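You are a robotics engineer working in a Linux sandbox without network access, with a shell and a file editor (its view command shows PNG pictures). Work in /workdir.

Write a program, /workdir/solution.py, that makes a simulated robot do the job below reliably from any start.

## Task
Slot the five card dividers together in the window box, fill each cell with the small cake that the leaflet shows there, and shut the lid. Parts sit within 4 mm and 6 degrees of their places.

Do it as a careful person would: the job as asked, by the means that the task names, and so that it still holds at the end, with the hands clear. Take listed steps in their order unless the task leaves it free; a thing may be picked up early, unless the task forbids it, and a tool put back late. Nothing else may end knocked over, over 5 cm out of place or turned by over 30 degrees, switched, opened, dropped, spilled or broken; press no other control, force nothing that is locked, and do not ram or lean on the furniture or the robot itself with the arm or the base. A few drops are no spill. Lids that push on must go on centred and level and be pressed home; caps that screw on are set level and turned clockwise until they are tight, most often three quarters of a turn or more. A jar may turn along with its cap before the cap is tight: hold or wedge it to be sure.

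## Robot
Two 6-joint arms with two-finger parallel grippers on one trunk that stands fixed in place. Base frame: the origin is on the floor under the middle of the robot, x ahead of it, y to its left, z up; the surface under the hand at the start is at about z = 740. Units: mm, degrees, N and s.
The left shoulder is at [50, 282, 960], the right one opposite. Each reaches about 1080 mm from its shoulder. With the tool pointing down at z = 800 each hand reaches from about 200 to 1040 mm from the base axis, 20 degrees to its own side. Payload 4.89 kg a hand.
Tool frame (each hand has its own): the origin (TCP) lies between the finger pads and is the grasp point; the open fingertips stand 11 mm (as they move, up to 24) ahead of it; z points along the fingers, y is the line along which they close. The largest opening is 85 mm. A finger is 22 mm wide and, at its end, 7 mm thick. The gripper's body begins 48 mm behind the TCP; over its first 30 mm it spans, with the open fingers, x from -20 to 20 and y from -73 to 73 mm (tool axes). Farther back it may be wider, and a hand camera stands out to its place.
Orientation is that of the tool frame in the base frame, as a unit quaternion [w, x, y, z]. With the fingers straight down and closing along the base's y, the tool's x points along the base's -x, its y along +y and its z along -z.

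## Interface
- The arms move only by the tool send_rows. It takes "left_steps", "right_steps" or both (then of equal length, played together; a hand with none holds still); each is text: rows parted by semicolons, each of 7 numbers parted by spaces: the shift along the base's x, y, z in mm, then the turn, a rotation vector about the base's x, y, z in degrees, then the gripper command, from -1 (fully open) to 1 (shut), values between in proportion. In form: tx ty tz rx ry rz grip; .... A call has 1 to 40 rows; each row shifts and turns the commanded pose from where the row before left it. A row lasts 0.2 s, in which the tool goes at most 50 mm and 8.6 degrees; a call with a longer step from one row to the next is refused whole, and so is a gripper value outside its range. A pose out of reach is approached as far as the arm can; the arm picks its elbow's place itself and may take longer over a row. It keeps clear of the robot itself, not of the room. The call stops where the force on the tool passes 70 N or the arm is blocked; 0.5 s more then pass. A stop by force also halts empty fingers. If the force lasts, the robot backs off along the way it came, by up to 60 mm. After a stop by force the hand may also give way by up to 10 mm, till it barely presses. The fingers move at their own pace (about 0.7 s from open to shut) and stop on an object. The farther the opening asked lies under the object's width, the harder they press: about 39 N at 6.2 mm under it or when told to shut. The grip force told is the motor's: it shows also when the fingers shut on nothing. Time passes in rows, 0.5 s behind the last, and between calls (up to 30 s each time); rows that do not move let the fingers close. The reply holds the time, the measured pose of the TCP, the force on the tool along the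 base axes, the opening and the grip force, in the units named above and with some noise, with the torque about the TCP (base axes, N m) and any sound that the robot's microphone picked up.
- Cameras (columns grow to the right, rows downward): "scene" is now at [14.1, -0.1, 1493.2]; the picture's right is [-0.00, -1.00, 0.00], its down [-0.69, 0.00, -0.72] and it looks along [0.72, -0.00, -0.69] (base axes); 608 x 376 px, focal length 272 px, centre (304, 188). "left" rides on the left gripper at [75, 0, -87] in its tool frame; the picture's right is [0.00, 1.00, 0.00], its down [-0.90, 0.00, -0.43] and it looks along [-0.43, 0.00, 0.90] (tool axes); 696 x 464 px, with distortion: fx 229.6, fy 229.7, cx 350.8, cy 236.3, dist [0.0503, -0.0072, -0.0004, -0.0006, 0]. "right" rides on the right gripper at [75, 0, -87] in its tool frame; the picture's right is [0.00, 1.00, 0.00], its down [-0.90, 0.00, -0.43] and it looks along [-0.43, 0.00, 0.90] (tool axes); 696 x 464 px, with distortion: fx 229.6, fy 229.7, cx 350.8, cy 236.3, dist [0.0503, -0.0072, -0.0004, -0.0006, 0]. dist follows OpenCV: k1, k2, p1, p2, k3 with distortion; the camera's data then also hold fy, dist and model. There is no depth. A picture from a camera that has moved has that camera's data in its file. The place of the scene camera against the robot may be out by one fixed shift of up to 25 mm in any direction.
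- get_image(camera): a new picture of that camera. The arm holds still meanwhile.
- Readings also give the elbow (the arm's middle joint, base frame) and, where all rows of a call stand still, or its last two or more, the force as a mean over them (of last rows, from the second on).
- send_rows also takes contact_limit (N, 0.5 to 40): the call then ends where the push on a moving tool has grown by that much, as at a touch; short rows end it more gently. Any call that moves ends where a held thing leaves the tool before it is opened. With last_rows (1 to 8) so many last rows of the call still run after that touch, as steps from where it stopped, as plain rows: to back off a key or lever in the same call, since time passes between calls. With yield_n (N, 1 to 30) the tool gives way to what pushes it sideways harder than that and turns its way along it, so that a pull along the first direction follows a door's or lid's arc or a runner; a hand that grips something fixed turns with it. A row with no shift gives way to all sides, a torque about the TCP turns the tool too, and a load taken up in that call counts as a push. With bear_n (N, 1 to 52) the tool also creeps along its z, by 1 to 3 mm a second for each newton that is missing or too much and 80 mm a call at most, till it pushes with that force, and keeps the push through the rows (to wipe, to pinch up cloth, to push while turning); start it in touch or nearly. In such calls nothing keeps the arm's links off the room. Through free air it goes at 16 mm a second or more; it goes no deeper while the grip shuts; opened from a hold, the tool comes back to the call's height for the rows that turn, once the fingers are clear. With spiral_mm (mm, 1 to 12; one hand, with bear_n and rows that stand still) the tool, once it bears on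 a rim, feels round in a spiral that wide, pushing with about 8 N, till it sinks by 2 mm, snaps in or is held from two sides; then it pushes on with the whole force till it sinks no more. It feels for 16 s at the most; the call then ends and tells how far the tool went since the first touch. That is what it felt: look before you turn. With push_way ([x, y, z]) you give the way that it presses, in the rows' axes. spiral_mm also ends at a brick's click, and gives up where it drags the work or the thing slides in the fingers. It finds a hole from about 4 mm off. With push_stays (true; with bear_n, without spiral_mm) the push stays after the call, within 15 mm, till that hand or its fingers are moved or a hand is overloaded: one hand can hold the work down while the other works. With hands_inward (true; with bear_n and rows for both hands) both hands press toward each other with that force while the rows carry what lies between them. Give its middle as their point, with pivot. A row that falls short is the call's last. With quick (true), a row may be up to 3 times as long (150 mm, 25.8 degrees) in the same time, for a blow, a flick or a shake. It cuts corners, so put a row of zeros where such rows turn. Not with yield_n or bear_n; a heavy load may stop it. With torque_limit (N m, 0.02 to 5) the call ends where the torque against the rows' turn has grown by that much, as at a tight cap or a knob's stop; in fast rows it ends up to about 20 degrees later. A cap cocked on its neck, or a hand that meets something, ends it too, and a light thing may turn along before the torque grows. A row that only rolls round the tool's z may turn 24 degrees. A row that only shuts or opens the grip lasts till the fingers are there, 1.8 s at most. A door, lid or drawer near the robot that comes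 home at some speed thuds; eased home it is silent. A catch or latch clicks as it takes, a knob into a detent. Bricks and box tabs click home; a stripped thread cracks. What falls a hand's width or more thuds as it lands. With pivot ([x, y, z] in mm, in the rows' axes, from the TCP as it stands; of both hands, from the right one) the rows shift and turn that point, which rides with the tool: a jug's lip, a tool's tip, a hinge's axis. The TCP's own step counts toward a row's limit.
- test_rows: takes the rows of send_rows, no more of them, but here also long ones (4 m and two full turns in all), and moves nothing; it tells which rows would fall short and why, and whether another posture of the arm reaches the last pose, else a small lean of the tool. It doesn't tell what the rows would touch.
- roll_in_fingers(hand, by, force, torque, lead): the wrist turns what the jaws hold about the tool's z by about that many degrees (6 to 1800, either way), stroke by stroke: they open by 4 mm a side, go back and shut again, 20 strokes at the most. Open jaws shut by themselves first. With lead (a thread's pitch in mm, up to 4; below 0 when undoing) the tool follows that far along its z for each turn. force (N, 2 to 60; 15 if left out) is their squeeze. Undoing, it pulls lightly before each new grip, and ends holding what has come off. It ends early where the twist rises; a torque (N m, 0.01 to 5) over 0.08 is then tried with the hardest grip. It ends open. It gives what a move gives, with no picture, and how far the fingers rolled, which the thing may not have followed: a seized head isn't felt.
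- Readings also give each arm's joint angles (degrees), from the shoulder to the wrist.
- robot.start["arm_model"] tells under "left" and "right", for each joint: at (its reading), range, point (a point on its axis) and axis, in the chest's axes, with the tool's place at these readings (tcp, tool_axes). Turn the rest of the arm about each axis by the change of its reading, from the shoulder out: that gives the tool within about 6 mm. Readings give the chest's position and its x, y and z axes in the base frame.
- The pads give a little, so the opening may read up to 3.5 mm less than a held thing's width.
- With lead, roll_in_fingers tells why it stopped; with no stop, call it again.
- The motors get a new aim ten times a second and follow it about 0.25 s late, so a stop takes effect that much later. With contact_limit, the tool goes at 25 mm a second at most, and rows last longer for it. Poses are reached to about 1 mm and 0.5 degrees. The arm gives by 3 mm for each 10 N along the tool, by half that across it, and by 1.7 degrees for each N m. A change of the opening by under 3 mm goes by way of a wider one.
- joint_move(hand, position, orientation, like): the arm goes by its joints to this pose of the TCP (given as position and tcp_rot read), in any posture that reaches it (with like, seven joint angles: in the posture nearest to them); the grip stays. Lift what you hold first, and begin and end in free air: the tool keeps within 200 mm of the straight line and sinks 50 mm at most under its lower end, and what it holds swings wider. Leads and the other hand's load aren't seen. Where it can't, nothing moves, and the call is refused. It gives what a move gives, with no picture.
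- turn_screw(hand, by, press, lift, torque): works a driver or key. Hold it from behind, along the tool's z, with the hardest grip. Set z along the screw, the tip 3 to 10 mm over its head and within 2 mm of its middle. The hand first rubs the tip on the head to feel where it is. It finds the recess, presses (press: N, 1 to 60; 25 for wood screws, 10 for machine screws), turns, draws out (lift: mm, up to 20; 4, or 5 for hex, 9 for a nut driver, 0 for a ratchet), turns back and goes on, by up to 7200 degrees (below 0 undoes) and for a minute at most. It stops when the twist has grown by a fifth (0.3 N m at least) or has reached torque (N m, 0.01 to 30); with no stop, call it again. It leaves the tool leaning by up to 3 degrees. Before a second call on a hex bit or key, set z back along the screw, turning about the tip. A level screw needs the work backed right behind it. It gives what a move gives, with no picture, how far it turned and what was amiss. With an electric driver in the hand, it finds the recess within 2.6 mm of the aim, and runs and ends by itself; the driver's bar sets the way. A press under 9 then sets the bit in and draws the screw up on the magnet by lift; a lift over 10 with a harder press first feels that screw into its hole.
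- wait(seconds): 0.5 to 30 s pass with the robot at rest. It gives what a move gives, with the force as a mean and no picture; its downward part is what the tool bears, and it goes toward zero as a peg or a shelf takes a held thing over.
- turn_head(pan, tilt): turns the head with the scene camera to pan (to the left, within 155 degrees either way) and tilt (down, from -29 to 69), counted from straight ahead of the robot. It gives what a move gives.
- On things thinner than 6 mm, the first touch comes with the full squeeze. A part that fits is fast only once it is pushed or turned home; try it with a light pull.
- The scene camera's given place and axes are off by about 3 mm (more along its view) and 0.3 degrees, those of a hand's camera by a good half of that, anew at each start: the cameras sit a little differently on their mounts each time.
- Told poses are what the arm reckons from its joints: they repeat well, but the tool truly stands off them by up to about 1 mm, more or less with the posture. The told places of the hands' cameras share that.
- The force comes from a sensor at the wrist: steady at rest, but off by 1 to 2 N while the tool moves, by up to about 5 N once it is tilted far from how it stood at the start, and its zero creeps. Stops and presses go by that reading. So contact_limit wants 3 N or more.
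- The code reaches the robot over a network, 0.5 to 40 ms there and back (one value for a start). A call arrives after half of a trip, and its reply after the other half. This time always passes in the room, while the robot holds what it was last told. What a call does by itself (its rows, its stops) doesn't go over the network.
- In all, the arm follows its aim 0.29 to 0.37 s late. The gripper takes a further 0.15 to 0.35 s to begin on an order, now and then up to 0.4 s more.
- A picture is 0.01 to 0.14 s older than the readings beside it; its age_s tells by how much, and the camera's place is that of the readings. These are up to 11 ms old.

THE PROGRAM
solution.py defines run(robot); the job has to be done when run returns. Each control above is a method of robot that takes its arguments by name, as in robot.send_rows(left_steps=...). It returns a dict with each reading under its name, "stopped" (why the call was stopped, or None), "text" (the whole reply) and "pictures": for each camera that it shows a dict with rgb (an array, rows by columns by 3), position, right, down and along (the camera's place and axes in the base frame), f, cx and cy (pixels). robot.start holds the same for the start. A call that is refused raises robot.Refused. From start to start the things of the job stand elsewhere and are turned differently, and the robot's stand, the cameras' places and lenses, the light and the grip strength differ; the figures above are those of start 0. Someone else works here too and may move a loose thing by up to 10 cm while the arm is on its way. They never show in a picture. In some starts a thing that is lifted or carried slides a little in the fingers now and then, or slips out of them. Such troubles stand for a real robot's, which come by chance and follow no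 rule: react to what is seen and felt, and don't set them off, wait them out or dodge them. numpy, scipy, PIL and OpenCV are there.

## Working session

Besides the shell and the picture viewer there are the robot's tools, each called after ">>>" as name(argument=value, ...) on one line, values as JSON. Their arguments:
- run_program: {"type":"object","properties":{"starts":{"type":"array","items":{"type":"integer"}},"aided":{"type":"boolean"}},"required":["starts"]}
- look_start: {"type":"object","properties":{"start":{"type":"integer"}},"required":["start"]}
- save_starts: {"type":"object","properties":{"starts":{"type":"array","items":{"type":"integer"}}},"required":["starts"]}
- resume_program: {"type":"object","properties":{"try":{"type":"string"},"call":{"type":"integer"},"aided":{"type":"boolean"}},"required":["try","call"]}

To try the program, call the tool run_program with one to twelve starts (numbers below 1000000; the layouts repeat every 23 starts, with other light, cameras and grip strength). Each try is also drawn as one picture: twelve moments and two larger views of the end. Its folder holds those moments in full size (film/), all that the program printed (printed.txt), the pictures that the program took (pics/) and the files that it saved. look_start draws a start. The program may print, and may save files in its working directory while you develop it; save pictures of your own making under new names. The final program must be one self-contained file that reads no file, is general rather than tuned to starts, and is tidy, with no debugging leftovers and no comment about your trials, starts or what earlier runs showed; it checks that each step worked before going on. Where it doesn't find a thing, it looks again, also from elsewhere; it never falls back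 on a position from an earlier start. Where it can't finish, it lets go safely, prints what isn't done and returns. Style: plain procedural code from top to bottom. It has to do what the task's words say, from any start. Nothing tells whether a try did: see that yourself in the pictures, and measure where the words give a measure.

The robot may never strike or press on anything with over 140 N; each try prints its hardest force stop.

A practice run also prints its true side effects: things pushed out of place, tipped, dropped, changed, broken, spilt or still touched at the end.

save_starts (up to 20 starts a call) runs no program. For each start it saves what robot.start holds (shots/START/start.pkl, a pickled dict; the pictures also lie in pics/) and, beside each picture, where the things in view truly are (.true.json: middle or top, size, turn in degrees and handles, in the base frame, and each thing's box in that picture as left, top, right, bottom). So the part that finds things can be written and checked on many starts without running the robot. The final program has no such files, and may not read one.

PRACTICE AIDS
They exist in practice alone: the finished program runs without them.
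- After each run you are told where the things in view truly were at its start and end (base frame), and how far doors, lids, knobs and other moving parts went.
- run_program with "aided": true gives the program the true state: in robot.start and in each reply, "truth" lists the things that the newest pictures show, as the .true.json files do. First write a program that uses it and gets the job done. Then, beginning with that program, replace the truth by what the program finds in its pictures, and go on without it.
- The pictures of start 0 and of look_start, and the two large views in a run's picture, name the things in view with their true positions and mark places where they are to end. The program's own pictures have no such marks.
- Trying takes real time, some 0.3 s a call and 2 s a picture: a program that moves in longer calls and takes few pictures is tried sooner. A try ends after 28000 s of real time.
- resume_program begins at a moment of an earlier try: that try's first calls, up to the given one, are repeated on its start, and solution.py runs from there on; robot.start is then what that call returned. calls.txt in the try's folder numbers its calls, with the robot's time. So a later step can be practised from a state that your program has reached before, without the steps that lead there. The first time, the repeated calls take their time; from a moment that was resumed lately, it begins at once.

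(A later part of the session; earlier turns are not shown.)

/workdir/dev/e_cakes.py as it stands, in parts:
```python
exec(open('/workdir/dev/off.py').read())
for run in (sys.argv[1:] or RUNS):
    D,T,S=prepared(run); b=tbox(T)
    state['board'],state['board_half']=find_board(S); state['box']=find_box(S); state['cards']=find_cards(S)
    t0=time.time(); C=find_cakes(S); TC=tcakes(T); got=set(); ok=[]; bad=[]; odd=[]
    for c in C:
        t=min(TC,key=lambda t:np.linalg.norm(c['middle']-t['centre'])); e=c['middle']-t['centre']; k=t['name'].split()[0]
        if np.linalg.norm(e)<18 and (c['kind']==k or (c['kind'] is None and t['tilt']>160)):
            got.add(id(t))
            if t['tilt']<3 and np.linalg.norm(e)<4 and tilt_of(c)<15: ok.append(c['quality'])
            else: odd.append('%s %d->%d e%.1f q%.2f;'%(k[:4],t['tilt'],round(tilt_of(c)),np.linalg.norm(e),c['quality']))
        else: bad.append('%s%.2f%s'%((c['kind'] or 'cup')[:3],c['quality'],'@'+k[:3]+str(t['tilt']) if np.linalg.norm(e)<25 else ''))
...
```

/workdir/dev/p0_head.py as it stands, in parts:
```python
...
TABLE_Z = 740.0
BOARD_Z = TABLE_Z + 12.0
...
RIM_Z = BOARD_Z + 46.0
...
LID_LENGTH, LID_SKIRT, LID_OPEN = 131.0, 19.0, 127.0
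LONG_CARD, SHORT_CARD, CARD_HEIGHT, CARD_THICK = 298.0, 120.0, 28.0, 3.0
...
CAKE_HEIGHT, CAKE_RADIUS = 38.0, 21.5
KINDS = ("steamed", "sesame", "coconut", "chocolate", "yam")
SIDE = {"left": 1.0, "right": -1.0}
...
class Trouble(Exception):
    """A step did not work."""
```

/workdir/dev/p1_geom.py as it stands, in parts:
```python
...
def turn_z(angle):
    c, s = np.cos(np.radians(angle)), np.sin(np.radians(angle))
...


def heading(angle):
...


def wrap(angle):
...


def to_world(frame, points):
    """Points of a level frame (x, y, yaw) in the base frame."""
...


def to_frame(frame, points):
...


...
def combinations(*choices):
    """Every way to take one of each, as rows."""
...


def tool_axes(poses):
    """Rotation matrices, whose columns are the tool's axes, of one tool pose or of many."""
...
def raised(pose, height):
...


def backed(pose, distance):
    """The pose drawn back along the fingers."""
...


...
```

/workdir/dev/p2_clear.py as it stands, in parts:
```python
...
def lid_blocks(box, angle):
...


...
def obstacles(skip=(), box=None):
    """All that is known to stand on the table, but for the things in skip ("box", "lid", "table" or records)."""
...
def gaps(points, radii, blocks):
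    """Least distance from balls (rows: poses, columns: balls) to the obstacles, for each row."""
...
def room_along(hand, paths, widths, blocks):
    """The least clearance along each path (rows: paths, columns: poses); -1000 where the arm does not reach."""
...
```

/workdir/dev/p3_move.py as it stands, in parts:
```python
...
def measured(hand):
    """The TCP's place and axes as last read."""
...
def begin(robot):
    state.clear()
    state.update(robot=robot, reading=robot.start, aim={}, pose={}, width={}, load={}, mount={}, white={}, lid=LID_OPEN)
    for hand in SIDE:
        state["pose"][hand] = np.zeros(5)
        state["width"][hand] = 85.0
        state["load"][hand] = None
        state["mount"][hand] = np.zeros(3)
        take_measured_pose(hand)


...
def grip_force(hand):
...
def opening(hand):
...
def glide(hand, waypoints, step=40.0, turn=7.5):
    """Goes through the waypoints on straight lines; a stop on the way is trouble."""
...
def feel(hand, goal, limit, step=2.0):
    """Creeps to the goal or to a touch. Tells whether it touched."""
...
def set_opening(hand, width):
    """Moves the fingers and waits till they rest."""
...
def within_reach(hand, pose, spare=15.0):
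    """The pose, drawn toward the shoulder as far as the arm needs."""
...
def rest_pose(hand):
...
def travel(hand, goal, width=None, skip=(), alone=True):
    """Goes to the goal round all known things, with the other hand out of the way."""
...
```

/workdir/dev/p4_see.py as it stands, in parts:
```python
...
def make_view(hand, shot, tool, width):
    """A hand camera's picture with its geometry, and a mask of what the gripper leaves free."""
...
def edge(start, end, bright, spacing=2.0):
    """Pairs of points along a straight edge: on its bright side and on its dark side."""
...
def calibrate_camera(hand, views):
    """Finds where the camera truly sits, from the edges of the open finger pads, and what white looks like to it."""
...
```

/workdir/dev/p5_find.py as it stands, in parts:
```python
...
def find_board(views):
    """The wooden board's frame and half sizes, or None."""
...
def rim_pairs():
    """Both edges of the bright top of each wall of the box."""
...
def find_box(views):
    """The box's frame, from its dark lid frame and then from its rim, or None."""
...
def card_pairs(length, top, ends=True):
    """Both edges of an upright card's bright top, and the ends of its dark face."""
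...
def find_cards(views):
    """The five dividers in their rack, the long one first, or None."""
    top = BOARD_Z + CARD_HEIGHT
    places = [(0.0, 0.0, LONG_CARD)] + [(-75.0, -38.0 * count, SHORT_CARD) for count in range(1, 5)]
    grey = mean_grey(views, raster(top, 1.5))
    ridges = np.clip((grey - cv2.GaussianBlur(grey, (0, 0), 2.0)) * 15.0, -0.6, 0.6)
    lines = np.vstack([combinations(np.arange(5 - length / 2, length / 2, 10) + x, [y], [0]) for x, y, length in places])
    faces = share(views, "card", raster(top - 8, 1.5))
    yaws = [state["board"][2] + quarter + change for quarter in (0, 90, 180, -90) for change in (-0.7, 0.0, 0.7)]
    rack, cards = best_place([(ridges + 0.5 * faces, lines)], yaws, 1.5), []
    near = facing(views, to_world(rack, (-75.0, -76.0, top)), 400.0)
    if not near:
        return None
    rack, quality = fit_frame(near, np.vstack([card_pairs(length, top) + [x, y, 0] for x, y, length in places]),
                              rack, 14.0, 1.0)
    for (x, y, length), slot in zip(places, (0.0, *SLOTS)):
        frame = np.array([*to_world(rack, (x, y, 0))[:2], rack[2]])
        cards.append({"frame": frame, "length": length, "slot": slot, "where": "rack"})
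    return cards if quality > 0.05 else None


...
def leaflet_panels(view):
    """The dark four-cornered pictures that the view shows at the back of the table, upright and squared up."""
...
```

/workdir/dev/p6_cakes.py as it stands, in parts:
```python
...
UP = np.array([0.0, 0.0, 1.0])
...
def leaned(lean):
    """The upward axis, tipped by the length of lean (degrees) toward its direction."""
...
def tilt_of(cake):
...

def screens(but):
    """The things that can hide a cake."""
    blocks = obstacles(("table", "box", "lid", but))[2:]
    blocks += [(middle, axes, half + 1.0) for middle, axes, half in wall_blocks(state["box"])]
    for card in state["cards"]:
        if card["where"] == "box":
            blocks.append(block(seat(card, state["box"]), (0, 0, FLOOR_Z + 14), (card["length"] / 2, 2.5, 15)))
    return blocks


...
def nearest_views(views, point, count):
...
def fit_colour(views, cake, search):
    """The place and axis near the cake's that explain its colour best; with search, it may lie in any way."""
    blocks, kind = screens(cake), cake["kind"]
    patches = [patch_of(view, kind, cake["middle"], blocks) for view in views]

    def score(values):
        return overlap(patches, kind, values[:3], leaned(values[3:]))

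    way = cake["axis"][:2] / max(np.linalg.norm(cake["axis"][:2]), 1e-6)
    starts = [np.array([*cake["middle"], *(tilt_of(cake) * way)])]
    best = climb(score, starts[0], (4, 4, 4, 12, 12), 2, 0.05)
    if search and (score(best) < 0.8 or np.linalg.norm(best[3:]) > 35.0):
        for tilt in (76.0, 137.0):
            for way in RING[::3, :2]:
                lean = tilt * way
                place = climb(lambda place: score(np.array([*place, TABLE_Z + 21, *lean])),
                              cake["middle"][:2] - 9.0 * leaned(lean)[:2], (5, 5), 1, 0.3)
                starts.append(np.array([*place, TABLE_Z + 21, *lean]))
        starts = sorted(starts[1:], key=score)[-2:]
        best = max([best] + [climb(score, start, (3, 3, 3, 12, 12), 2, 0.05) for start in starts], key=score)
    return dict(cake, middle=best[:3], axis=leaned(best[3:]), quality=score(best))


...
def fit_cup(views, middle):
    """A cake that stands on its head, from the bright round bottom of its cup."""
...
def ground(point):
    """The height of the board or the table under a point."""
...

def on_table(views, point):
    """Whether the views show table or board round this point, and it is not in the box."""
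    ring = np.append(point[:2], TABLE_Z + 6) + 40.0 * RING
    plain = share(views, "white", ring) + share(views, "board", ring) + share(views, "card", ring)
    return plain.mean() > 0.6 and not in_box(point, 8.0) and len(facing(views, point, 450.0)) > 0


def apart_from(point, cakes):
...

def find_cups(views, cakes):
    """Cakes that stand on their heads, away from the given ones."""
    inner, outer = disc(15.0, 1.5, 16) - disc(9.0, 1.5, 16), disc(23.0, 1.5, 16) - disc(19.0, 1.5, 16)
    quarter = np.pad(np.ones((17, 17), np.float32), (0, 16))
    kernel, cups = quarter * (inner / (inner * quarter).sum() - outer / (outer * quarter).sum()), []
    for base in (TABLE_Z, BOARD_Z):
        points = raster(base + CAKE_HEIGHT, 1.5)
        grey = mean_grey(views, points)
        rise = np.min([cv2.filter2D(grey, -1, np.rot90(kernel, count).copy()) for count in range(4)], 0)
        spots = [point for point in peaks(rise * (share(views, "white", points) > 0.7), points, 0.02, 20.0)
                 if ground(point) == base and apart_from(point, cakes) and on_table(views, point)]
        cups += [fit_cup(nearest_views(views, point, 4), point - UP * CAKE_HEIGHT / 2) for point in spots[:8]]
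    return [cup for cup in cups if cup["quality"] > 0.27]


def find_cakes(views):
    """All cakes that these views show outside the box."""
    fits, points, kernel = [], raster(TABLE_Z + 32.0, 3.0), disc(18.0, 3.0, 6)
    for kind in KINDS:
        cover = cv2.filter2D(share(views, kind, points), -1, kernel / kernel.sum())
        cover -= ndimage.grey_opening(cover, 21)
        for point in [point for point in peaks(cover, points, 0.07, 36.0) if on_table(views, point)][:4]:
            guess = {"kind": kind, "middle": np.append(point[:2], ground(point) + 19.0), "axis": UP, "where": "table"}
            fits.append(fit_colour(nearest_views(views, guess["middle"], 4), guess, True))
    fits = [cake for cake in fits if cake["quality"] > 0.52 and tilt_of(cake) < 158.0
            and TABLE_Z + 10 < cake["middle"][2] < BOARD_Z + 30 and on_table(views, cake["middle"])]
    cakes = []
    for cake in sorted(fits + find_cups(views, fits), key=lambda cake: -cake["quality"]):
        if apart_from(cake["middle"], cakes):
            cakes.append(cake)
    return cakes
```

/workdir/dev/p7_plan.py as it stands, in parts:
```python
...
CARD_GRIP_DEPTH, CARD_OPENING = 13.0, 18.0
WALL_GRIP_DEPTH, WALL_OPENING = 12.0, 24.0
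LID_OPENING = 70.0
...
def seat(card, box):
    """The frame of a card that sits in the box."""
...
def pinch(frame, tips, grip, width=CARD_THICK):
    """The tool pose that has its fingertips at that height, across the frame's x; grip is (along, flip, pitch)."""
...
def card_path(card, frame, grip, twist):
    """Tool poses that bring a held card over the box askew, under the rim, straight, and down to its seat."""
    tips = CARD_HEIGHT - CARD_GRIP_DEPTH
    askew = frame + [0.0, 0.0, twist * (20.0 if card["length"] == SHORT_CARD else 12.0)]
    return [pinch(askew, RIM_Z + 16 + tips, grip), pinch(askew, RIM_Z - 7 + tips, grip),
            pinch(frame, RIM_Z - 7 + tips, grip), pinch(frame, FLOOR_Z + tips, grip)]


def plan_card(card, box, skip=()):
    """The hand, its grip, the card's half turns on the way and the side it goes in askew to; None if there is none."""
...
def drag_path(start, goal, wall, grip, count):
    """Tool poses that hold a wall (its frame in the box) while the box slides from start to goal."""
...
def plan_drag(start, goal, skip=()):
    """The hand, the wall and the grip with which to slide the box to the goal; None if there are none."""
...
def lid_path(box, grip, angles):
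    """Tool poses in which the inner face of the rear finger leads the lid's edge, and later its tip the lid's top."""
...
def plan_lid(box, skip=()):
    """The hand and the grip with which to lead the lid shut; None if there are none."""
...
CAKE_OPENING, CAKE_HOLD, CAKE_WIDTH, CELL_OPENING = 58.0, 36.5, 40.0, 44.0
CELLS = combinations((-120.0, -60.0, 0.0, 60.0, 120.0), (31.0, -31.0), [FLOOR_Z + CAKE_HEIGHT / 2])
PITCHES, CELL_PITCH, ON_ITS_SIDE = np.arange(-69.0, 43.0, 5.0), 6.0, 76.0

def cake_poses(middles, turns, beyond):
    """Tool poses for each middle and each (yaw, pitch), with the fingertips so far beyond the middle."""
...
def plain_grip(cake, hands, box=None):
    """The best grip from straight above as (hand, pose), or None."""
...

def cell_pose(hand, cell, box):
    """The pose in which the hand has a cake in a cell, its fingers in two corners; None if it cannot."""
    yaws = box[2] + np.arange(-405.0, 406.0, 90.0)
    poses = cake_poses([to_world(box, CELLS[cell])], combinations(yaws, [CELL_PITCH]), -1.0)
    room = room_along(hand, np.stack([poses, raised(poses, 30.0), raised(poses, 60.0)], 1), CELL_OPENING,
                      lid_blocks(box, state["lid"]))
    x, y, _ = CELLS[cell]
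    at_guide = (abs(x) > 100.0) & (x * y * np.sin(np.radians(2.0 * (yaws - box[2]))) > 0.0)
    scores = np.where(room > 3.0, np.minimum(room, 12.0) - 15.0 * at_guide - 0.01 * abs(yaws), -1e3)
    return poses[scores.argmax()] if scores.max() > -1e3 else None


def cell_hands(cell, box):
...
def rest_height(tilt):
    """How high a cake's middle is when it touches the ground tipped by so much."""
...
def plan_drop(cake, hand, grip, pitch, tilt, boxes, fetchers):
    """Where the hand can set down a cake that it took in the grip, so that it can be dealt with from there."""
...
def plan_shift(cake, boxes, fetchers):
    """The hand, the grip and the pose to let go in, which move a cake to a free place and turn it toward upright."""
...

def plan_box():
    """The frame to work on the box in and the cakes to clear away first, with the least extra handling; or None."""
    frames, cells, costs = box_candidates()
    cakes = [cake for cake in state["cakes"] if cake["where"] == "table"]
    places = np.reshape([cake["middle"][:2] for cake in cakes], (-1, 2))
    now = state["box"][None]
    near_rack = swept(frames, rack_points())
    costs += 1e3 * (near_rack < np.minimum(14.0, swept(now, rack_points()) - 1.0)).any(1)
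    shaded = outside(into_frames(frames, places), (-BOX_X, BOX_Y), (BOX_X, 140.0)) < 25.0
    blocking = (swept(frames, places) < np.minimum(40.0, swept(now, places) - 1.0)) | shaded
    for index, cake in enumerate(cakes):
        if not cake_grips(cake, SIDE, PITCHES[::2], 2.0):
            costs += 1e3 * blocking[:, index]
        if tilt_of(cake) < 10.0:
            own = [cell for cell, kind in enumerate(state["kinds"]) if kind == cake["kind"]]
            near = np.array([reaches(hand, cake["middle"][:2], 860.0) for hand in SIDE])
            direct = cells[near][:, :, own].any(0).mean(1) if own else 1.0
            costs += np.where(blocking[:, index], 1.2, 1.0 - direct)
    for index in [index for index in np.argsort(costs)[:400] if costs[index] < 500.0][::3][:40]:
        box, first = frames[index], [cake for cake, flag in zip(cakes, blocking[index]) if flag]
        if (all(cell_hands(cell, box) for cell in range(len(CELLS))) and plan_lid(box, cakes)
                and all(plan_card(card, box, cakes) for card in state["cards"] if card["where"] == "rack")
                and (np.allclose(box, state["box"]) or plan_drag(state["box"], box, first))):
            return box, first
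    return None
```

```bash
cd /workdir
cat > dev/p8_look.py <<'E'


# ---------------------------------------------------------------- looking round

CAMERA, SIGHT = np.array([75.0, 0.0, -87.0]), np.array([-0.26, 0.0, 0.966])
SURVEYS = (((740, 380, 1010, 0, 10), (890, 380, 1010, 0, 10), (880, 120, 1010, 0, 10), (740, 120, 1010, 0, 10)),
           ((700, 470, 980, 30, 0), (880, 470, 980, 30, 25), (930, 250, 980, -30, 25), (900, 20, 980, -40, 25),
            (720, 20, 980, -60, 5), (680, 250, 980, 0, 0)))


def look(hand):
    shot = state["robot"].get_image(camera=hand)["pictures"][hand]
    return make_view(hand, shot, measured(hand), opening(hand))


def views_of(target, distance, count):
    """Pictures of a point: one from as steeply above as can be, the others from directions far apart."""
    turns = combinations(np.arange(-150.0, 151.0, 30.0), (-15.0, 0.0, 15.0, 25.0))
    poses, blocks = np.column_stack([np.zeros((len(turns), 3)), turns]), obstacles()
    poses[:, :3] = target - tool_axes(poses) @ (CAMERA + distance * SIGHT)
    good = {hand: room_along(hand, poses[:, None], 85.0, blocks) > 15.0 for hand in SIDE}
    hand = max(SIDE, key=lambda hand: good[hand].sum())
    if not good[hand].any():
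        raise Trouble("no hand gets a view of %s" % np.round(target))
    poses = poses[good[hand]]
    ways, views = tool_axes(poses) @ SIGHT, []
    lines = target - ways[:, None] * np.linspace(30.0, distance, 12)[:, None]
    costs = 0.001 * abs(poses[:, 3]) + 0.5 * (gaps(lines, 12.0, lid_blocks(state["box"], state["lid"])) < 0.0)
    merits, apart = -3.0 * ways[:, 2], np.full(len(poses), 2.0)
    for _ in range(count):
        best = np.argmax(merits - costs)
        travel(hand, poses[best], 85.0)
        views.append(look(hand))
        merits = apart = np.minimum(apart, np.linalg.norm(ways - ways[best], axis=1))
    return views


def survey(stations):
    """Pictures of the table by both hands, from these poses of the left hand and their mirror images."""
    views = []
    for hand, side in SIDE.items():
        own = []
        for station in stations:
            travel(hand, within_reach(hand, np.multiply(station, (1, side, 1, side, 1))), 85.0)
            own.append(look(hand))
        if hand not in state["white"]:
            calibrate_camera(hand, own)
        views += own
    return views


def read_leaflet():
    """Notes which kind of cake the leaflet shows in each cell."""
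    for x, y, z in ((930, -70, 1060), (930, 70, 1060), (960, -260, 1020), (960, 260, 1020), (990, -140, 990),
                    (990, 40, 990), (900, -400, 1080), (900, 400, 1080)):
        hand = "left" if y > 0 else "right"
        travel(hand, within_reach(hand, (x, y, z, 0.0, 40.0)), 85.0)
        for kinds, miss in map(read_panel, leaflet_panels(look(hand))):
            if miss < 0.1:
                state["kinds"] = kinds
                return
    raise Trouble("the leaflet cannot be read")


def settled(views, cake):
    """A nearly upright cake stands on the board or on the table, or it leans on the board's edge."""
    if tilt_of(cake) > 45.0:
        return cake
    local = to_frame(state["board"], cake["middle"])[:2]
    beyond = abs(local) - state["board_half"]
    ways = [(ground(cake["middle"]) + CAKE_HEIGHT / 2, UP)]
    if -8.0 < beyond.max() < 30.0:
        outward = turn_z(state["board"][2])[:2, beyond.argmax()] * np.sign(local[beyond.argmax()])
        ways = [(TABLE_Z + CAKE_HEIGHT / 2, UP), (BOARD_Z + CAKE_HEIGHT / 2, UP),
                (TABLE_Z + rest_height(LEANING), leaned(LEANING * outward))]
    near = nearest_views(views, cake["middle"], 4)
    fits = [fit_level(near, dict(cake, middle=np.append(cake["middle"][:2], z), axis=axis)) for z, axis in ways]
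    return max(fits, key=lambda fit: fit["quality"])


def cakes_at(where):
    return [cake for cake in state["cakes"] if cake["where"] == where]


def note_cakes(views):
    """Notes the cakes that are not yet in their cells. Tells whether all ten are known."""
    state["cakes"] = cakes = cakes_at("cell")
    found = [settled(views, cake) for cake in find_cakes(views)]
    for cake in sorted(found, key=lambda cake: cake["kind"] is None):
        if len(cakes) < len(CELLS) and (cake["kind"] is None or sum(cake["kind"] == c["kind"] for c in cakes) < 2):
            cakes.append(cake)
    return len(cakes) == len(CELLS)


def look_round():
    """Finds the board, the box, the cards and the cakes, from more places if need be."""
    views = []
    for stations in SURVEYS:
        views += survey(stations)
        board = (state["board"], state["board_half"]) if "board" in state else find_board(views)
        box = find_box(views)
        if board is None or box is None:
            continue
        state["board"], state["board_half"] = board
        note_box(box)
        state["cards"] = state["cards"] or find_cards(views)
        if state["cards"] and note_cakes(views):
            return
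    if not state["cards"]:
        raise Trouble("the box and the dividers are not all to be seen")


def note_box(box):
    """Notes where the box stands, and with it the cakes in it."""
    old = state.get("box", box)
    state["box"] = np.array([*box[:2], old[2] + wrap(box[2] - old[2])])
    for cake in cakes_at("cell"):
        cake["middle"] = to_world(box, to_frame(old, cake["middle"]))


def follow_box(views, spread=4.0):
    """Corrects the box's place from its rim in these views."""
    box, quality = fit_frame(views, rim_pairs(), state["box"], spread, spread / 3.0)
    if quality < 0.15:
        raise Trouble("the box is not where it was")
    note_box(box)


def inspect(cake):
    """Looks at a cake on the table from three sides, and notes how it lies and of which kind it is."""
    views = views_of(cake["middle"], 220.0, 3)
    cake["where"] = "sought"
    found = [fit for fit in find_cakes(views, cake["middle"]) if apart_from(fit["middle"], cakes_at("table"))]
    if found:
        nearest = min(found, key=lambda fit: np.linalg.norm(fit["middle"] - cake["middle"]))
        cake.update(settled(views, nearest))
    cake["where"] = "table"
    if not found:
        raise Trouble("a cake is not where it was")
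E
cat > dev/p9_act.py <<'E'


# ---------------------------------------------------------------- handling the cakes

def holds(hand):
    """Whether something keeps the fingers apart."""
    return grip_force(hand) > 1.0 and opening(hand) > state["width"][hand] + 0.8


def release(hand, width):
    set_opening(hand, width)
    state["load"][hand] = state["held"][hand] = None


def follow_cake(cake, hand):
    """How far the cake stands from where it was noted, as far as this hand's camera can tell."""
    view = look(hand)
    seen = fit_level([view], cake, 6.0) if cake["kind"] else fit_cup([view], cake["middle"])
    shift, sight = seen["middle"] - cake["middle"], cake["middle"] - view["place"]
    if tilt_of(cake) > 10.0 or np.linalg.norm(sight[:2]) > -sight[2]:
        across = view["tool"][1][:, 1]
        shift = across * (shift @ across) * (cake["kind"] is not None)
    if np.linalg.norm(shift) > 9.0 or seen["quality"] < (0.45 if cake["kind"] else -1.0):
        raise Trouble("a cake is not where it was")
    cake["middle"] = cake["middle"] + shift
    return np.append(shift, (0.0, 0.0))


def lift_cake(cake, hand, height):
    """Closes the fingers gently on the cake and lifts it."""
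    grip = state["pose"][hand]
    set_opening(hand, CAKE_HOLD)
    if not holds(hand):
        raise Trouble("the fingers closed on no cake")
    cake["where"], cake["grip"] = "hand", grip
    state["held"][hand] = cake
    state["load"][hand] = np.array([[*(cake["middle"] - grip[:3]) @ tool_axes(grip), 25.0]])
    glide(hand, [raised(grip, height)], 14.0)


def take_cake(cake, hand, grip):
    travel(hand, backed(grip, 70.0), CAKE_OPENING)
    for back in (30.0, 0.0):
        grip = grip + follow_cake(cake, hand)
        glide(hand, [backed(grip, back)], 12.0)
    lift_cake(cake, hand, 40.0)


def put_cake(cake, hand, drop):
    """Sets the held cake down on the table or the board."""
    travel(hand, raised(drop, 40.0))
    glide(hand, [raised(drop, 8.0)], 12.0)
    feel(hand, drop, 4.0, 1.5)
    axis, offset = (cake["axis"], cake["middle"] - cake["grip"][:3]) @ tool_axes(cake["grip"])
    axis = tool_axes(drop) @ axis
    cake.update(where="table", middle=drop[:3] + tool_axes(drop) @ offset, axis=UP if axis[2] > 0.77 else axis)
    release(hand, CAKE_OPENING)
    glide(hand, [backed(state["pose"][hand], 70.0)], 14.0)


def shift_cake(cake, boxes, fetchers=tuple(SIDE)):
    """Moves a cake to a free place clear of the box's frames, and turns it toward upright on the way."""
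    inspect(cake)
    plan = plan_shift(cake, boxes, fetchers)
    if plan is None:
        raise Trouble("a cake lies where no hand can take it")
    hand, grip, drop = plan
    take_cake(cake, hand, grip)
    put_cake(cake, hand, drop)
    inspect(cake)


def stand_cakes_up():
    for _ in range(4 * len(CELLS)):
        toppled = [cake for cake in cakes_at("table") if tilt_of(cake) > 10.0]
        if not toppled:
            return
        shift_cake(min(toppled, key=tilt_of), [state["box"]])
    raise Trouble("the toppled cakes do not stay upright")


def lower_cake(cake, hand, cell):
    """Sets the held cake in the middle of its cell."""
    travel(hand, raised(cell_pose(hand, cell, state["box"]), 60.0))
    view = look(hand)
    follow_box([view])
    place, axes = measured(hand)
    carried = dict(cake, middle=place + axes @ state["load"][hand][0, :3])
    seen = fit_level([view], carried, 4.0)
    slide = (seen["middle"] - carried["middle"]) @ heading(state["pose"][hand][3])
    if not holds(hand) or seen["quality"] < 0.5 or abs(slide) > 3.5:
        raise Trouble("the cake has slid in the fingers")
    pose = cell_pose(hand, cell, state["box"], state["pose"][hand][3])
    pose[:3] -= heading(pose[3]) * np.clip(0.6 * slide, -1.5, 1.5)
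    glide(hand, [raised(pose, 60.0), raised(pose, 32.0)], 10.0)
    if feel(hand, pose, 4.0, 2.0) and state["pose"][hand][2] > pose[2] + 4.0:
        glide(hand, [raised(pose, 60.0)], 10.0)
        raise Trouble("the cake does not go down into its cell")
    cake.update(where="cell", cell=cell, middle=to_world(state["box"], CELLS[cell]), axis=UP)
    release(hand, CELL_OPENING)
    glide(hand, [raised(pose, 15.0)], 4.0)
    glide(hand, [raised(pose, 60.0)], 14.0)
    view = look(hand)
    follow_box([view])
    cake.update(fit_level([view], cake, 4.0))


def fill_cell(cell):
    """Brings a cake of the kind that the leaflet shows to a cell, by way of the table if one hand cannot."""
    for _ in range(4):
        if any(cake["cell"] == cell for cake in cakes_at("cell")):
            return
        stand_cakes_up()
        hands = cell_hands(cell, state["box"])
        cakes = [cake for cake in cakes_at("table") if cake["kind"] == state["kinds"][cell]]
        if not cakes or not hands:
            raise Trouble("no %s cake can be brought to its cell" % state["kinds"][cell])
        ways = [(cake, *grip) for cake in cakes if (grip := plain_grip(cake, hands))]
        if ways:
            cake, hand, grip = ways[0]
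            take_cake(cake, hand, grip)
            lower_cake(cake, hand, cell)
        else:
            shift_cake(cakes[0], [state["box"]], hands)
    raise Trouble("no cake gets within reach of its cell")


# ---------------------------------------------------------------- handling the box and the cards

def drag_box(goal):
    """Slides the box by a wall to the goal."""
    plan = plan_drag(state["box"], goal)
    if plan is None:
        raise Trouble("no hand can slide the box")
    hand, wall, grip = plan
    travel(hand, raised(drag_path(state["box"], goal, wall, grip, 2)[0], 45.0), WALL_OPENING)
    follow_box([look(hand)])
    path = drag_path(state["box"], goal, wall, grip, 12)
    glide(hand, [raised(path[0], 45.0), raised(path[0], 18.0)], 12.0)
    if feel(hand, path[0], 5.0, 3.0):
        raise Trouble("the fingers do not get over the box's wall")
    set_opening(hand, 0.0)
    if not holds(hand):
        raise Trouble("the fingers closed on no wall")
    glide(hand, path[1:], 10.0, 3.0)
    note_box(goal)
    set_opening(hand, WALL_OPENING)
    glide(hand, [raised(path[-1], 45.0)], 12.0)
    follow_box([look(hand)], 9.0)


def bring_box_near():
    """Slides the box to where the arms reach all of it, after clearing the cakes out of its way."""
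    for _ in range(3):
        plan = plan_box()
        if plan is None:
            raise Trouble("there is no place at which the arms reach the whole box")
        goal, blocking = plan
        if np.allclose(goal, state["box"]):
            return
        for cake in blocking:
            shift_cake(cake, np.linspace(state["box"], goal, 8))
        drag_box(goal)
        if workable(state["box"]):
            return
    raise Trouble("the box does not get within reach")


def take_card(card, hand, grip):
    tips = BOARD_Z + CARD_HEIGHT - CARD_GRIP_DEPTH
    travel(hand, raised(pinch(card["frame"], tips, grip), 60.0), CARD_OPENING + 22.0)
    frame, quality = fit_frame([look(hand)], card_pairs(card["length"], BOARD_Z + CARD_HEIGHT, False), card["frame"],
                               4.0, 0.5)
    if quality < 0.1:
        raise Trouble("a divider is not where it was")
    card["frame"][:2] = to_world(card["frame"], to_frame(card["frame"], frame) * (0, 1, 0))[:2]
    pose = pinch(card["frame"], tips, grip)
    set_opening(hand, CARD_OPENING)
    glide(hand, [raised(pose, 60.0), raised(pose, 18.0)], 14.0)
    if feel(hand, pose, 5.0, 3.0):
        raise Trouble("the fingers do not get over a divider")
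    set_opening(hand, 0.0)
    if not holds(hand):
        raise Trouble("the fingers closed on no divider")
    spine = to_world(card["frame"], combinations(np.linspace(-0.46, 0.46, 13) * card["length"], [0], [BOARD_Z + 14]))
    state["load"][hand] = np.column_stack([(spine - pose[:3]) @ tool_axes(pose), np.full(len(spine), 14.0)])
    card["where"], card["grip"], state["held"][hand] = "hand", pose, card
    glide(hand, [raised(pose, 20.0)], 5.0)
    glide(hand, [raised(pose, 60.0)], 14.0)


def lower_card(card, hand, grip, turn, twist):
    """Brings the held card askew under the rim, turns it straight and feels it down into its slots."""
    def path():
        return card_path(card, seat(card, state["box"]) + [0.0, 0.0, turn], grip, twist)

    travel(hand, path()[0])
    follow_box([look(hand)])
    over, under, straight, _ = path()
    glide(hand, [over])
    if feel(hand, under, 4.0, 2.5):
        raise Trouble("the divider meets the box's rim")
    glide(hand, [straight], 5.0, 2.0)
    follow_box([look(hand)])
    along = heading(straight[3])
    home = path()[3]
    home[:3] -= along * ((home[:3] - straight[:3]) @ along)
    for offset in (0.0, 1.2, -1.2, 2.4, -2.4):
        goal = home + np.append(offset * heading(home[3] + 90.0), (0.0, 0.0))
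        glide(hand, [[*goal[:2], straight[2], *goal[3:]]], 6.0)
        feel(hand, raised(goal, -2.0), 5.0, 1.5)
        if state["pose"][hand][2] < home[2] + 8.0:
            card["where"] = "box"
            release(hand, CARD_OPENING)
            glide(hand, [raised(goal, 55.0)], 12.0)
            return
    raise Trouble("the divider does not find its slots")


def set_card(card):
    if card["where"] == "box":
        return
    plan = plan_card(card, state["box"])
    if plan is None:
        raise Trouble("no hand can bring a divider to the box")
    hand, grip, turn, twist = plan
    take_card(card, hand, grip)
    lower_card(card, hand, grip, turn, twist)
    follow_box([look(hand)])


def shut_lid():
    plan = plan_lid(state["box"])
    if plan is None:
        raise Trouble("no hand reaches the lid")
    hand, grip = plan
    travel(hand, raised(lid_path(state["box"], grip, [state["lid"] + 8.0])[0], 30.0), LID_OPENING)
    follow_box([look(hand)])
    path = lid_path(state["box"], grip, np.arange(state["lid"] + 8.0, 5.9, -1.5))
    glide(hand, [raised(path[0], 30.0), path[0]], 8.0)
    glide(hand, path[1:])
    state["lid"] = 0.0
    shut = lid_path(state["box"], grip, [0.0])[0]
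    feel(hand, raised(shut, -4.0), 5.0, 1.0)
    glide(hand, [raised(shut, 30.0)], 8.0)


# ---------------------------------------------------------------- the job

def free_hand(hand):
    """Puts back what the hand still holds and draws it out of the work."""
    thing = state["held"][hand]
    if thing is not None and holds(hand) and "kind" in thing:
        glide(hand, [raised(state["pose"][hand], max(0.0, RIM_Z + 60.0 - state["pose"][hand][2]))], 10.0)
        drop = plan_drop(thing, hand, thing["grip"], thing["grip"][4], tilt_of(thing), [state["box"]], SIDE)
        put_cake(thing, hand, thing["grip"] if drop is None else drop)
    elif thing is not None and holds(hand):
        glide(hand, [raised(state["pose"][hand], max(0.0, RIM_Z + 55.0 - state["pose"][hand][2]))], 10.0)
        travel(hand, raised(thing["grip"], 40.0))
        feel(hand, thing["grip"], 5.0, 2.0)
        thing["where"] = "rack"
    elif thing is not None:
        thing["where"] = "lost"
    release(hand, max(state["width"][hand] + 6.0 * holds(hand), CARD_OPENING))
    if state["pose"][hand][2] < RIM_Z + 60.0:
        glide(hand, [within_reach(hand, backed(state["pose"][hand], 60.0))], 10.0)


def attempt(step, *things):
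    """Does a step; after trouble it frees the hands, looks round anew and tries again."""
    for tries_left in range(4, -1, -1):
        try:
            return step(*things)
        except Trouble as trouble:
            print("Trouble:", trouble)
            for hand in SIDE:
                free_hand(hand)
            if not tries_left:
                raise
            look_round()


def run(robot):
    begin(robot)
    try:
        look_round()
        attempt(read_leaflet)
        attempt(bring_box_near)
        for card in state["cards"]:
            attempt(set_card, card)
        for cell in range(len(CELLS)):
            attempt(fill_cell, cell)
        attempt(shut_lid)
    except (Trouble, robot.Refused) as trouble:
        print("Not done:", trouble)
    for hand in SIDE:
        travel(hand, rest_pose(hand), alone=False)
E
python3 - <<'E'
p='/workdir/dev/p3_move.py'; s=open(p).read()
s=s.replace("""    state.update(robot=robot, reading=robot.start, aim={}, pose={}, width={}, load={}, mount={}, white={}, lid=LID_OPEN)
""","""    state.update(robot=robot, reading=robot.start, aim={}, pose={}, width={}, load={}, held={}, mount={}, white={},
                 lid=LID_OPEN, cards=[], cakes=[])
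""").replace("""        state["load"][hand] = None
""","""        state["load"][hand] = state["held"][hand] = None
""")
open(p,'w').write(s)
p='/workdir/dev/p7_plan.py'; s=open(p).read()
s=s.replace("PITCHES, CELL_PITCH, ON_ITS_SIDE = np.arange(-69.0, 43.0, 5.0), 6.0, 76.0","PITCHES, CELL_PITCH = np.arange(-69.0, 43.0, 5.0), 6.0\nLEANING, ON_ITS_SIDE = 23.0, 76.0")
s=s.replace('''def cell_pose(hand, cell, box):
    """The pose in which the hand has a cake in a cell, its fingers in two corners; None if it cannot."""
    yaws = box[2] + np.arange(-405.0, 406.0, 90.0)
''','''def cell_pose(hand, cell, box, yaw=None):
    """The pose in which the hand has a cake in a cell, its fingers in two corners; None if it cannot."""
    yaws = box[2] + np.arange(-405.0, 406.0, 90.0)
    if yaw is not None:
        return cake_poses([to_world(box, CELLS[cell])], [(yaws[abs(yaws - yaw).argmin()], CELL_PITCH)], -1.0)[0]
''')
s=s.replace('''        if (all(cell_hands(cell, box) for cell in range(len(CELLS))) and plan_lid(box, cakes)
                and all(plan_card(card, box, cakes) for card in state["cards"] if card["where"] == "rack")
                and (np.allclose(box, state["box"]) or plan_drag(state["box"], box, first))):
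''','''        if workable(box) and (np.allclose(box, state["box"]) or plan_drag(state["box"], box, first)):
''')
s=s.replace('''def plan_box():''','''def workable(box):
    """Whether the cards, the cakes and the lid could all be handled with the box in this frame."""
    return (all(cell_hands(cell, box) for cell in range(len(CELLS))) and plan_lid(box, state["cakes"])
            and all(plan_card(card, box, state["cakes"]) for card in state["cards"] if card["where"] == "rack"))


def plan_box():''')
s=s.replace("""(20.0 if card["length"] == SHORT_CARD else 12.0)""","""(26.0 if card["length"] == SHORT_CARD else 16.0)""")
open(p,'w').write(s)
p='/workdir/dev/p5_find.py'; s=open(p).read()
s=s.replace("return cards if quality > 0.05 else None","return cards if quality > 0.05 else []").replace("""    if not near:
        return None
    rack, quality""","""    if not near:
        return []
    rack, quality""").replace("the long one first, or None.","the long one first, or none.")
open(p,'w').write(s)
p='/workdir/dev/p6_cakes.py'; s=open(p).read()
s=s.replace('''def on_table(views, point):
    """Whether the views show table or board round this point, and it is not in the box."""
''','''def on_table(views, point, near=None):
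    """Whether the views show table or board round this point, and it is not in the box nor far from near."""
    if near is not None and np.linalg.norm((point - near)[:2]) > 75.0:
        return False
''')
s=s.replace("def find_cups(views, cakes):","def find_cups(views, cakes, near):").replace("apart_from(point, cakes) and on_table(views, point)]","apart_from(point, cakes) and on_table(views, point, near)]")
s=s.replace('''def find_cakes(views):
    """All cakes that these views show outside the box."""''','''def find_cakes(views, near=None):
    """The cakes that these views show outside the box: all of them, or those near a point."""''')
s=s.replace("if on_table(views, point)][:4]:","if on_table(views, point, near)][:4]:").replace("find_cups(views, fits)","find_cups(views, fits, near)")
s=s.replace('''    blocks = obstacles(("table", "box", "lid", but))[2:]
''','''    blocks = [thing for thing in obstacles(("table", "box", "lid"))[2:] if np.linalg.norm(thing[0] - but) > 15.0]
''').replace('''def screens(but):
    """The things that can hide a cake."""''','''def screens(but):
    """The things that can hide a cake whose middle is at but."""''').replace("screens(cake), cake","screens(cake[\"middle\"]), cake")
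open(p,'w').write(s)
E
cat > dev/x_log.py <<'E'
# development-only logging (wraps the program's functions)
import sys, json, pickle, time, traceback
np.set_printoptions(suppress=True, precision=1, linewidth=220)
DEV={'truth':{}, 'data':[], 'n':0, 'depth':0, 't0':time.time(), 'last':[]}
def say(*a): print('%4d %5.0f'%(DEV['n'],time.time()-DEV['t0']),' '*DEV['depth'],*a,file=DEV['log'])
def brief(x):
    if isinstance(x,dict) and 'middle' in x: return '<%s %s t%.0f q%.2f %s>'%(x['kind'],x['middle'],tilt_of(x),x.get('quality',0),x['where'])
    if isinstance(x,dict) and 'slot' in x: return '<card %d %s %s>'%(x['slot'],x['frame'],x['where'])
    if isinstance(x,dict): return '<view>'
    if isinstance(x,(list,tuple)): return '['+', '.join(brief(y) for y in x)+']'
    if isinstance(x,np.ndarray) and x.size>8: return 'arr%s'%(x.shape,)
    if isinstance(x,(float,np.floating)): return '%.2f'%x
    return str(x)
def true_near(p,names=None,r=40):
    T=[t for t in DEV['last'] if (names is None or any(n in t['name'] for n in names)) and np.linalg.norm(np.array(t['centre'][:2])-p[:2])<r]
    return ' '.join('TRUE(%s %s yaw%d t%d)'%(t['name'][:5],np.array(t['centre']),t['yaw'],t['tilt']) for t in T)
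def traced(name,result=True,args=True,extra=None):
    f=globals()[name]
    def g(*a,**k):
        if args: say(name,*[brief(x) for x in a])
        DEV['depth']+=1
        try: r=f(*a,**k)
        finally: DEV['depth']-=1
        if result: say('=',name,brief(r),extra(a,r) if extra else '')
        return r
    globals()[name]=g
class Spy:
    def __init__(s,robot): s.robot=robot; s.start=robot.start; s.Refused=robot.Refused
    def send_rows(s,**k):
        DEV['n']+=1; r=s.robot.send_rows(**k); h='left' if 'left_steps' in k else 'right'
        snd=[l for l in r['text'].split('\n') if 'sound' in l.lower() or 'heard' in l.lower()]
        if r['stopped'] or snd or 'contact_limit' in k or np.linalg.norm(r[h+'_contact_force'])>4:
            say('rows',h,np.array(r[h+'_position']),'F',np.array(r[h+'_contact_force']),'w',r[h+'_gripper_width'],'g',r[h+'_grip_force'],'STOP '+r['stopped'] if r['stopped'] else '',*snd)
        return r
    def get_image(s,camera):
        DEV['n']+=1; r=s.robot.get_image(camera=camera); p=dict(r['pictures'][camera]); p.pop('rgb')
        T=r.get('truth') or []; DEV['last']=T
        DEV['data'].append(dict(n=DEV['n'],tag=[f.name for f in traceback.extract_stack() if f.name not in ('g','look','get_image')][-3:],hand=camera,pose=state['pose'][camera].copy(),meas=measured(camera),width=opening(camera),cam=p,truth=T,
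            state=pickle.dumps({k:v for k,v in state.items() if k not in ('robot','reading')})))
        return r
for n in ('take_cake','put_cake','shift_cake','lower_cake','fill_cell','drag_box','take_card','lower_card','shut_lid','free_hand','look_round'): traced(n,False)
for n in ('plan_shift','plan_card','plan_drag','plan_lid','plan_box'): traced(n,True,False) if n in ('plan_shift','plan_box') else None
traced('inspect',True,False,lambda a,r:brief(a[0])+true_near(a[0]['middle'],KINDS))
traced('follow_cake',True,False,lambda a,r:brief(a[0])+true_near(a[0]['middle'],KINDS))
traced('lift_cake',True,False,lambda a,r:'w %.1f g %.1f'%(opening(a[1]),grip_force(a[1])))
traced('note_cakes',True,False,lambda a,r:'\n'+'\n'.join('            '+brief(c) for c in state['cakes']))
traced('read_leaflet',True,False,lambda a,r:' '.join(k[:3] for k in state['kinds']))
_ff=fit_frame
def fit_frame(views,pairs,guess,spread,turn):
    f,q=_ff(views,pairs,guess,spread,turn)
    say('fit_frame',len(views),f,'moved',f-guess,'q%.2f'%q,true_near(f,('box','divider'),12 if len(pairs)<150 else 30) if len(views)==1 else ''); return f,q
_fl=fit_level
def fit_level(views,cake,spread=0.0):
    r=_fl(views,cake,spread)
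    if cake['where'] in ('hand','cell'): say('fit_level',brief(r),'moved',r['middle']-cake['middle'],'inbox',to_frame(state['box'],r['middle']),true_near(r['middle'],KINDS,20))
    return r
_run=run
def run(robot):
    DEV['log']=open('log.txt','w',buffering=1)
    real=sys.stdout
    class Tee:
        def write(s,t):
            real.write(t)
            if t.strip(): say('PRINT',t)
        def flush(s): real.flush()
    sys.stdout=Tee()
    try: _run(Spy(robot))
    except Exception: say(traceback.format_exc()); raise
    finally:
        sys.stdout=real; pickle.dump(DEV['data'],open('data.pkl','wb'))
E
python3 dev/build.py x_log.py && python3 dev/e_plan.py 3 9 16 && python3 dev/e_cakes.py 013_start24 && sed -n 1,12p runs/011_start9/calls.txt | cut -c1-200
```

```text
3 [840  -5 -93] -> [-36   0 -20] drag ('l', [0, 0, 0]) cards [16, 8, 0, 0, 0] | | 2+0s
9 [866 -20 -90] -> [-47  15 -20] drag ('l', [0, 0, 0]) cards [0, 8, 0, 0, 0] l0>0(-9,-9) | | 2+1s
16 [866 -20 -90] -> [-32   0  20] drag ('l', [0, 0, 0]) cards [0, 0, 0, 0, 0] | l180>76(41,-63) l76>0(-44,32) | 2+1s
start24 3.6s ok 6 minq 0.61 sesa 0->15 e1.6 q0.86; sesa 0->17 e2.5 q0.83; choc 0->32 e2.5 q0.78; yam 180->180 e1.3 q0.46; | false MISSED []
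1 1.9 s send_rows
2 4.8 s send_rows
3 4.8 s get_image
4 7.9 s send_rows
5 10.8 s send_rows
6 10.8 s get_image
7 12.3 s send_rows
8 12.3 s get_image
9 15.4 s send_rows
10 18.5 s send_rows
11 18.5 s get_image
12 20.1 s send_rows
```

>>> run_program(starts=[55], aided=true)

```text
start 55: the program ran to its end; ended at 303 s after 192 calls; force stops 0; side effects: none; picture: runs/014_start55/film.png
truly, at the start (base frame, mm): window box middle [866.0, -20.0, 775.0], turned -90.0 degrees; long divider middle [788.0, -210.0, 766.0], turned 0.0 degrees; short divider middle [713.0, -248.0, 766.0], turned 0.0 degrees; short divider middle [713.0, -286.0, 766.0], turned 0.0 degrees; short divider middle [713.0, -324.0, 766.0], turned 0.0 degrees; short divider middle [713.0, -362.0, 766.0], turned 0.0 degrees; steamed cake middle [681.0, 308.0, 771.0], turned 154.0 degrees; steamed cake middle [637.0, 7.0, 771.0], turned -41.0 degrees; sesame ball middle [882.0, -434.0, 759.0], turned -140.0 degrees; sesame ball middle [729.0, 87.0, 771.0], turned 53.0 degrees; coconut cake middle [940.0, 317.0, 771.0], turned -136.0 degrees; coconut cake middle [665.0, -131.0, 771.0], turned -25.0 degrees; chocolate cake middle [673.0, 204.0, 771.0], turned -104.0 degrees; chocolate cake middle [758.0, 183.0, 771.0], turned 166.0 degrees; yam cake middle [917.0, -270.0, 771.0], turned 8.0 degrees; yam cake middle [742.0, -77.0, 771.0], turned 164.0 degrees
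truly, at the end (base frame, mm): window box middle [821.0, -9.0, 775.0], turned -110.0 degrees; long divider middle [788.0, -207.0, 777.0], turned 0.0 degrees; short divider middle [713.0, -248.0, 766.0], turned 0.0 degrees; short divider middle [713.0, -286.0, 766.0], turned 0.0 degrees; short divider middle [713.0, -324.0, 766.0], turned 0.0 degrees; short divider middle [713.0, -362.0, 766.0], turned 0.0 degrees; steamed cake middle [681.0, 308.0, 771.0], turned 154.0 degrees; steamed cake middle [637.0, 7.0, 771.0], turned -41.0 degrees; sesame ball middle [882.0, -434.0, 759.0], turned -140.0 degrees; sesame ball middle [729.0, 87.0, 771.0], turned 53.0 degrees; coconut cake middle [940.0, 317.0, 771.0], turned -136.0 degrees; coconut cake middle [665.0, -131.0, 771.0], turned -25.0 degrees; chocolate cake middle [673.0, 204.0, 771.0], turned -104.0 degrees; chocolate cake middle [758.0, 183.0, 771.0], turned 166.0 degrees; yam cake middle [917.0, -270.0, 771.0], turned 8.0 degrees; yam cake middle [657.0, 119.0, 771.0], turned 177.0 degrees
Trouble: the fingers closed on no cake
Trouble: the right hand finds no way to [822.  -5. 853.  54.  -0.]
Trouble: the right hand finds no way to [821.  -8. 853.  54.  -0.]
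Not done: the left hand fell short of [ 450.  320. 1060.    0.    0.]
```

```bash
cd /workdir && cut -c1-260 runs/014_start55/log.txt
```

```text
   0     0  look_round
  18    15   fit_frame 4 [866.2 -19.6 -90.2] moved [ 0.2  2.4 -0.2] q0.41 
  18    16   fit_frame 2 [ 789.  -209.5   -0.2] moved [ 1.   0.  -0.2] q0.37 
  18    19   = note_cakes True 
            <chocolate [757.4 182.5 771. ] t0 q0.85 table>
            <sesame [730.   87.1 771. ] t0 q0.84 table>
            <chocolate [672.9 204.  771. ] t0 q0.86 table>
            <sesame [ 882.6 -434.2  759. ] t0 q0.85 table>
            <yam [ 917.5 -269.4  771. ] t0 q0.82 table>
            <yam [742.6 -76.3 771. ] t0 q0.80 table>
            <steamed [681.3 307.6 771. ] t0 q0.76 table>
            <steamed [637.8   7.7 771. ] t0 q0.74 table>
            <coconut [940.3 316.6 771. ] t0 q0.73 table>
            <coconut [ 665.4 -130.2  771. ] t0 q0.69 table>
  39    45  = read_leaflet None ste ste ses ses coc coc cho cho yam yam
  39    47  = plan_box [[ 821.    -5.  -110.2], [<yam [742.6 -76.3 771. ] t0 q0.80 table>]] 
  39    47  shift_cake <yam [742.6 -76.3 771. ] t0 q0.80 table> arr(8, 3)
  46    57   = inspect None <yam [741.4 -76.3 771. ] t0 q0.79 table>TRUE(yam c [742. -77. 771.] yaw164 t0)
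  46    58   = plan_shift [left, [744.5 -76.3 791.    0.   -9. ], [659.2 118.  791.    0.   -9. ]] 
  46    58   take_cake <yam [741.4 -76.3 771. ] t0 q0.79 table> left [744.5 -76.3 791.    0.   -9. ]
  49    62    = follow_cake [ 0.5 -1.   0.   0.   0. ] <yam [741.9 -77.3 771. ] t0 q0.79 table>TRUE(yam c [742. -77. 771.] yaw164 t0)
  51    64    = follow_cake [-0.2 -0.3  0.   0.   0. ] <yam [741.7 -77.6 771. ] t0 q0.79 table>TRUE(yam c [742. -77. 771.] yaw164 t0)
  53    65  PRINT Trouble:
  53    65  PRINT the fingers closed on no cake
  53    65  free_hand left
  55    67  free_hand right
  56    68  look_round
  77    85   fit_frame 4 [866.2 -19.7 -90.2] moved [ 0.2  2.3 -0.2] q0.41 
  77    88   = note_cakes True 
            <sesame [730.1  86.5 771. ] t0 q0.84 table>
            <chocolate [672.8 203.7 771. ] t0 q0.87 table>
            <chocolate [757.2 182.1 771. ] t0 q0.85 table>
            <sesame [ 882.4 -434.   759. ] t0 q0.85 table>
            <yam [750.8 -41.8 771. ] t0 q0.84 table>
            <yam [ 917.7 -269.5  771. ] t0 q0.82 table>
            <steamed [681.4 307.5 771. ] t0 q0.76 table>
            <steamed [637.5   7.2 771. ] t0 q0.74 table>
            <coconut [940.5 316.4 771. ] t0 q0.73 table>
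            <coconut [ 665.4 -130.2  771. ] t0 q0.70 table>
  77    90  = plan_box [[ 821.    -5.  -110.2], [<yam [750.8 -41.8 771. ] t0 q0.84 table>]] 
  77    90  shift_cake <yam [750.8 -41.8 771. ] t0 q0.84 table> arr(8, 3)
  85    99   = inspect None <yam [750.1 -41.8 771. ] t0 q0.79 table>TRUE(yam c [750. -43. 771.] yaw178 t0)
  85   100   = plan_shift [left, [753.2 -41.8 791.    0.   -9. ], [659.2 118.  791.    0.   -9. ]] 
  85   100   take_cake <yam [750.1 -41.8 771. ] t0 q0.79 table> left [753.2 -41.8 791.    0.   -9. ]
  90   105    = follow_cake [ 0.  -0.6  0.   0.   0. ] <yam [750.1 -42.4 771. ] t0 q0.79 table>TRUE(yam c [750. -43. 771.] yaw178 t0)
  92   106    = follow_cake [-0.2 -0.   0.   0.   0. ] <yam [749.9 -42.4 771. ] t0 q0.79 table>TRUE(yam c [750. -43. 771.] yaw178 t0)
  95   109    = lift_cake None w 37.6 g 2.3
  95   109   put_cake <yam [749.9 -42.4 771. ] t0 q0.79 hand> left [659.2 118.  791.    0.   -9. ]
  99   113    rows left [660.6 119.3 791.8] F [-0.7  0.1  1.3] w 37.6 g 2.4 
 110   122   = inspect None <yam [656.3 119.4 771. ] t0 q0.77 table>TRUE(yam c [657. 119. 771.] yaw177 t0)
 110   122  drag_box [ 821.    -5.  -110.2]
 113   125   fit_frame 1 [865.5 -16.3 -90.1] moved [-0.7  3.4  0.1] q0.65 TRUE(windo [866. -20. 775.] yaw-90 t0)
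 115   127   rows left [805.5 -14.2 810.3] F [0.1 0.2 0.3] w 24.1 g 0.0 
 120   133   fit_frame 1 [ 821.7   -5.  -110. ] moved [0.7 0.  0.2] q0.65 TRUE(windo [821.  -9. 775.] yaw-110 t0)
 120   133  take_card <card 0 [ 789.  -209.5   -0.2] rack> right [ 0.  0. -0.]
 125   139   fit_frame 1 [ 783.9 -210.    -0.2] moved [-5.1 -0.5  0. ] q0.39 TRUE(long  [ 788. -210.  766.] yaw0 t0)
 128   141   rows right [ 790.  -211.2  792.3] F [-0.2 -0.5  0.4] w 17.6 g 0.0 
 131   144  lower_card <card 0 [ 789.  -210.1   -0.2] hand> right [ 0.  0. -0.] 180.00 -1.00
 131   144  PRINT Trouble:
 131   144  PRINT the right hand finds no way to [822.  -5. 853.  54.  -0.]
 131   144  free_hand left
 132   144  free_hand right
 135   149   rows right [ 790.1 -210.6  798.9] F [-0.3  0.1  1.8] w 2.3 g 31.2 STOP stopped in row 20 (right hand): the force on the tool changed by as much as was asked; the commanded pose now lies on the row's line, as far along as the tool got
 137   151  look_round
 160   169   fit_frame 4 [ 821.4   -8.2 -110.2] moved [ 0.4 -1.2 -0.2] q0.40 
 160   172   = note_cakes True 
            <chocolate [757.2 182.6 771. ] t0 q0.86 table>
            <sesame [729.9  86.6 771. ] t0 q0.84 table>
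            <chocolate [672.8 203.6 771. ] t0 q0.86 table>
            <sesame [ 882.6 -434.1  759. ] t0 q0.85 table>
            <yam [ 917.7 -269.5  771. ] t0 q0.83 table>
            <steamed [681.4 307.7 771. ] t0 q0.76 table>
            <yam [656.8 119.7 771. ] t0 q0.75 table>
            <steamed [637.7   7.2 771. ] t0 q0.73 table>
            <coconut [940.2 316.6 771. ] t0 q0.72 table>
            <coconut [ 665.7 -130.3  771. ] t0 q0.69 table>
 160   172  take_card <card 0 [ 789.  -210.1   -0.2] rack> right [ 0.  0. -0.]
 162   175   fit_frame 1 [ 784.1 -207.6    0.1] moved [-4.9  2.4  0.2] q0.39 TRUE(long  [ 787. -210.  772.] yaw0 t6)
 165   177   rows right [ 788.2 -208.   791.2] F [-0.2 -0.2  0.7] w 17.9 g 0.1 
 168   180  lower_card <card 0 [ 789.  -207.6   -0.2] hand> right [ 0.  0. -0.] 180.00 -1.00
 168   180  PRINT Trouble:
 168   180  PRINT the right hand finds no way to [821.  -8. 853.  54.  -0.]
 168   180  free_hand left
 169   181  free_hand right
 172   186   rows right [ 788.7 -207.4  796.1] F [-0.3 -0.5  1.4] w 2.3 g 31.7 STOP stopped in row 20 (right hand): the force on the tool changed by as much as was asked; the commanded pose now lies on the row's line, as far along as the tool got
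 174   187  look_round
 190   198  PRINT Not done:
 190   198  PRINT the left hand fell short of [ 450.  320. 1060.    0.    0.]
```

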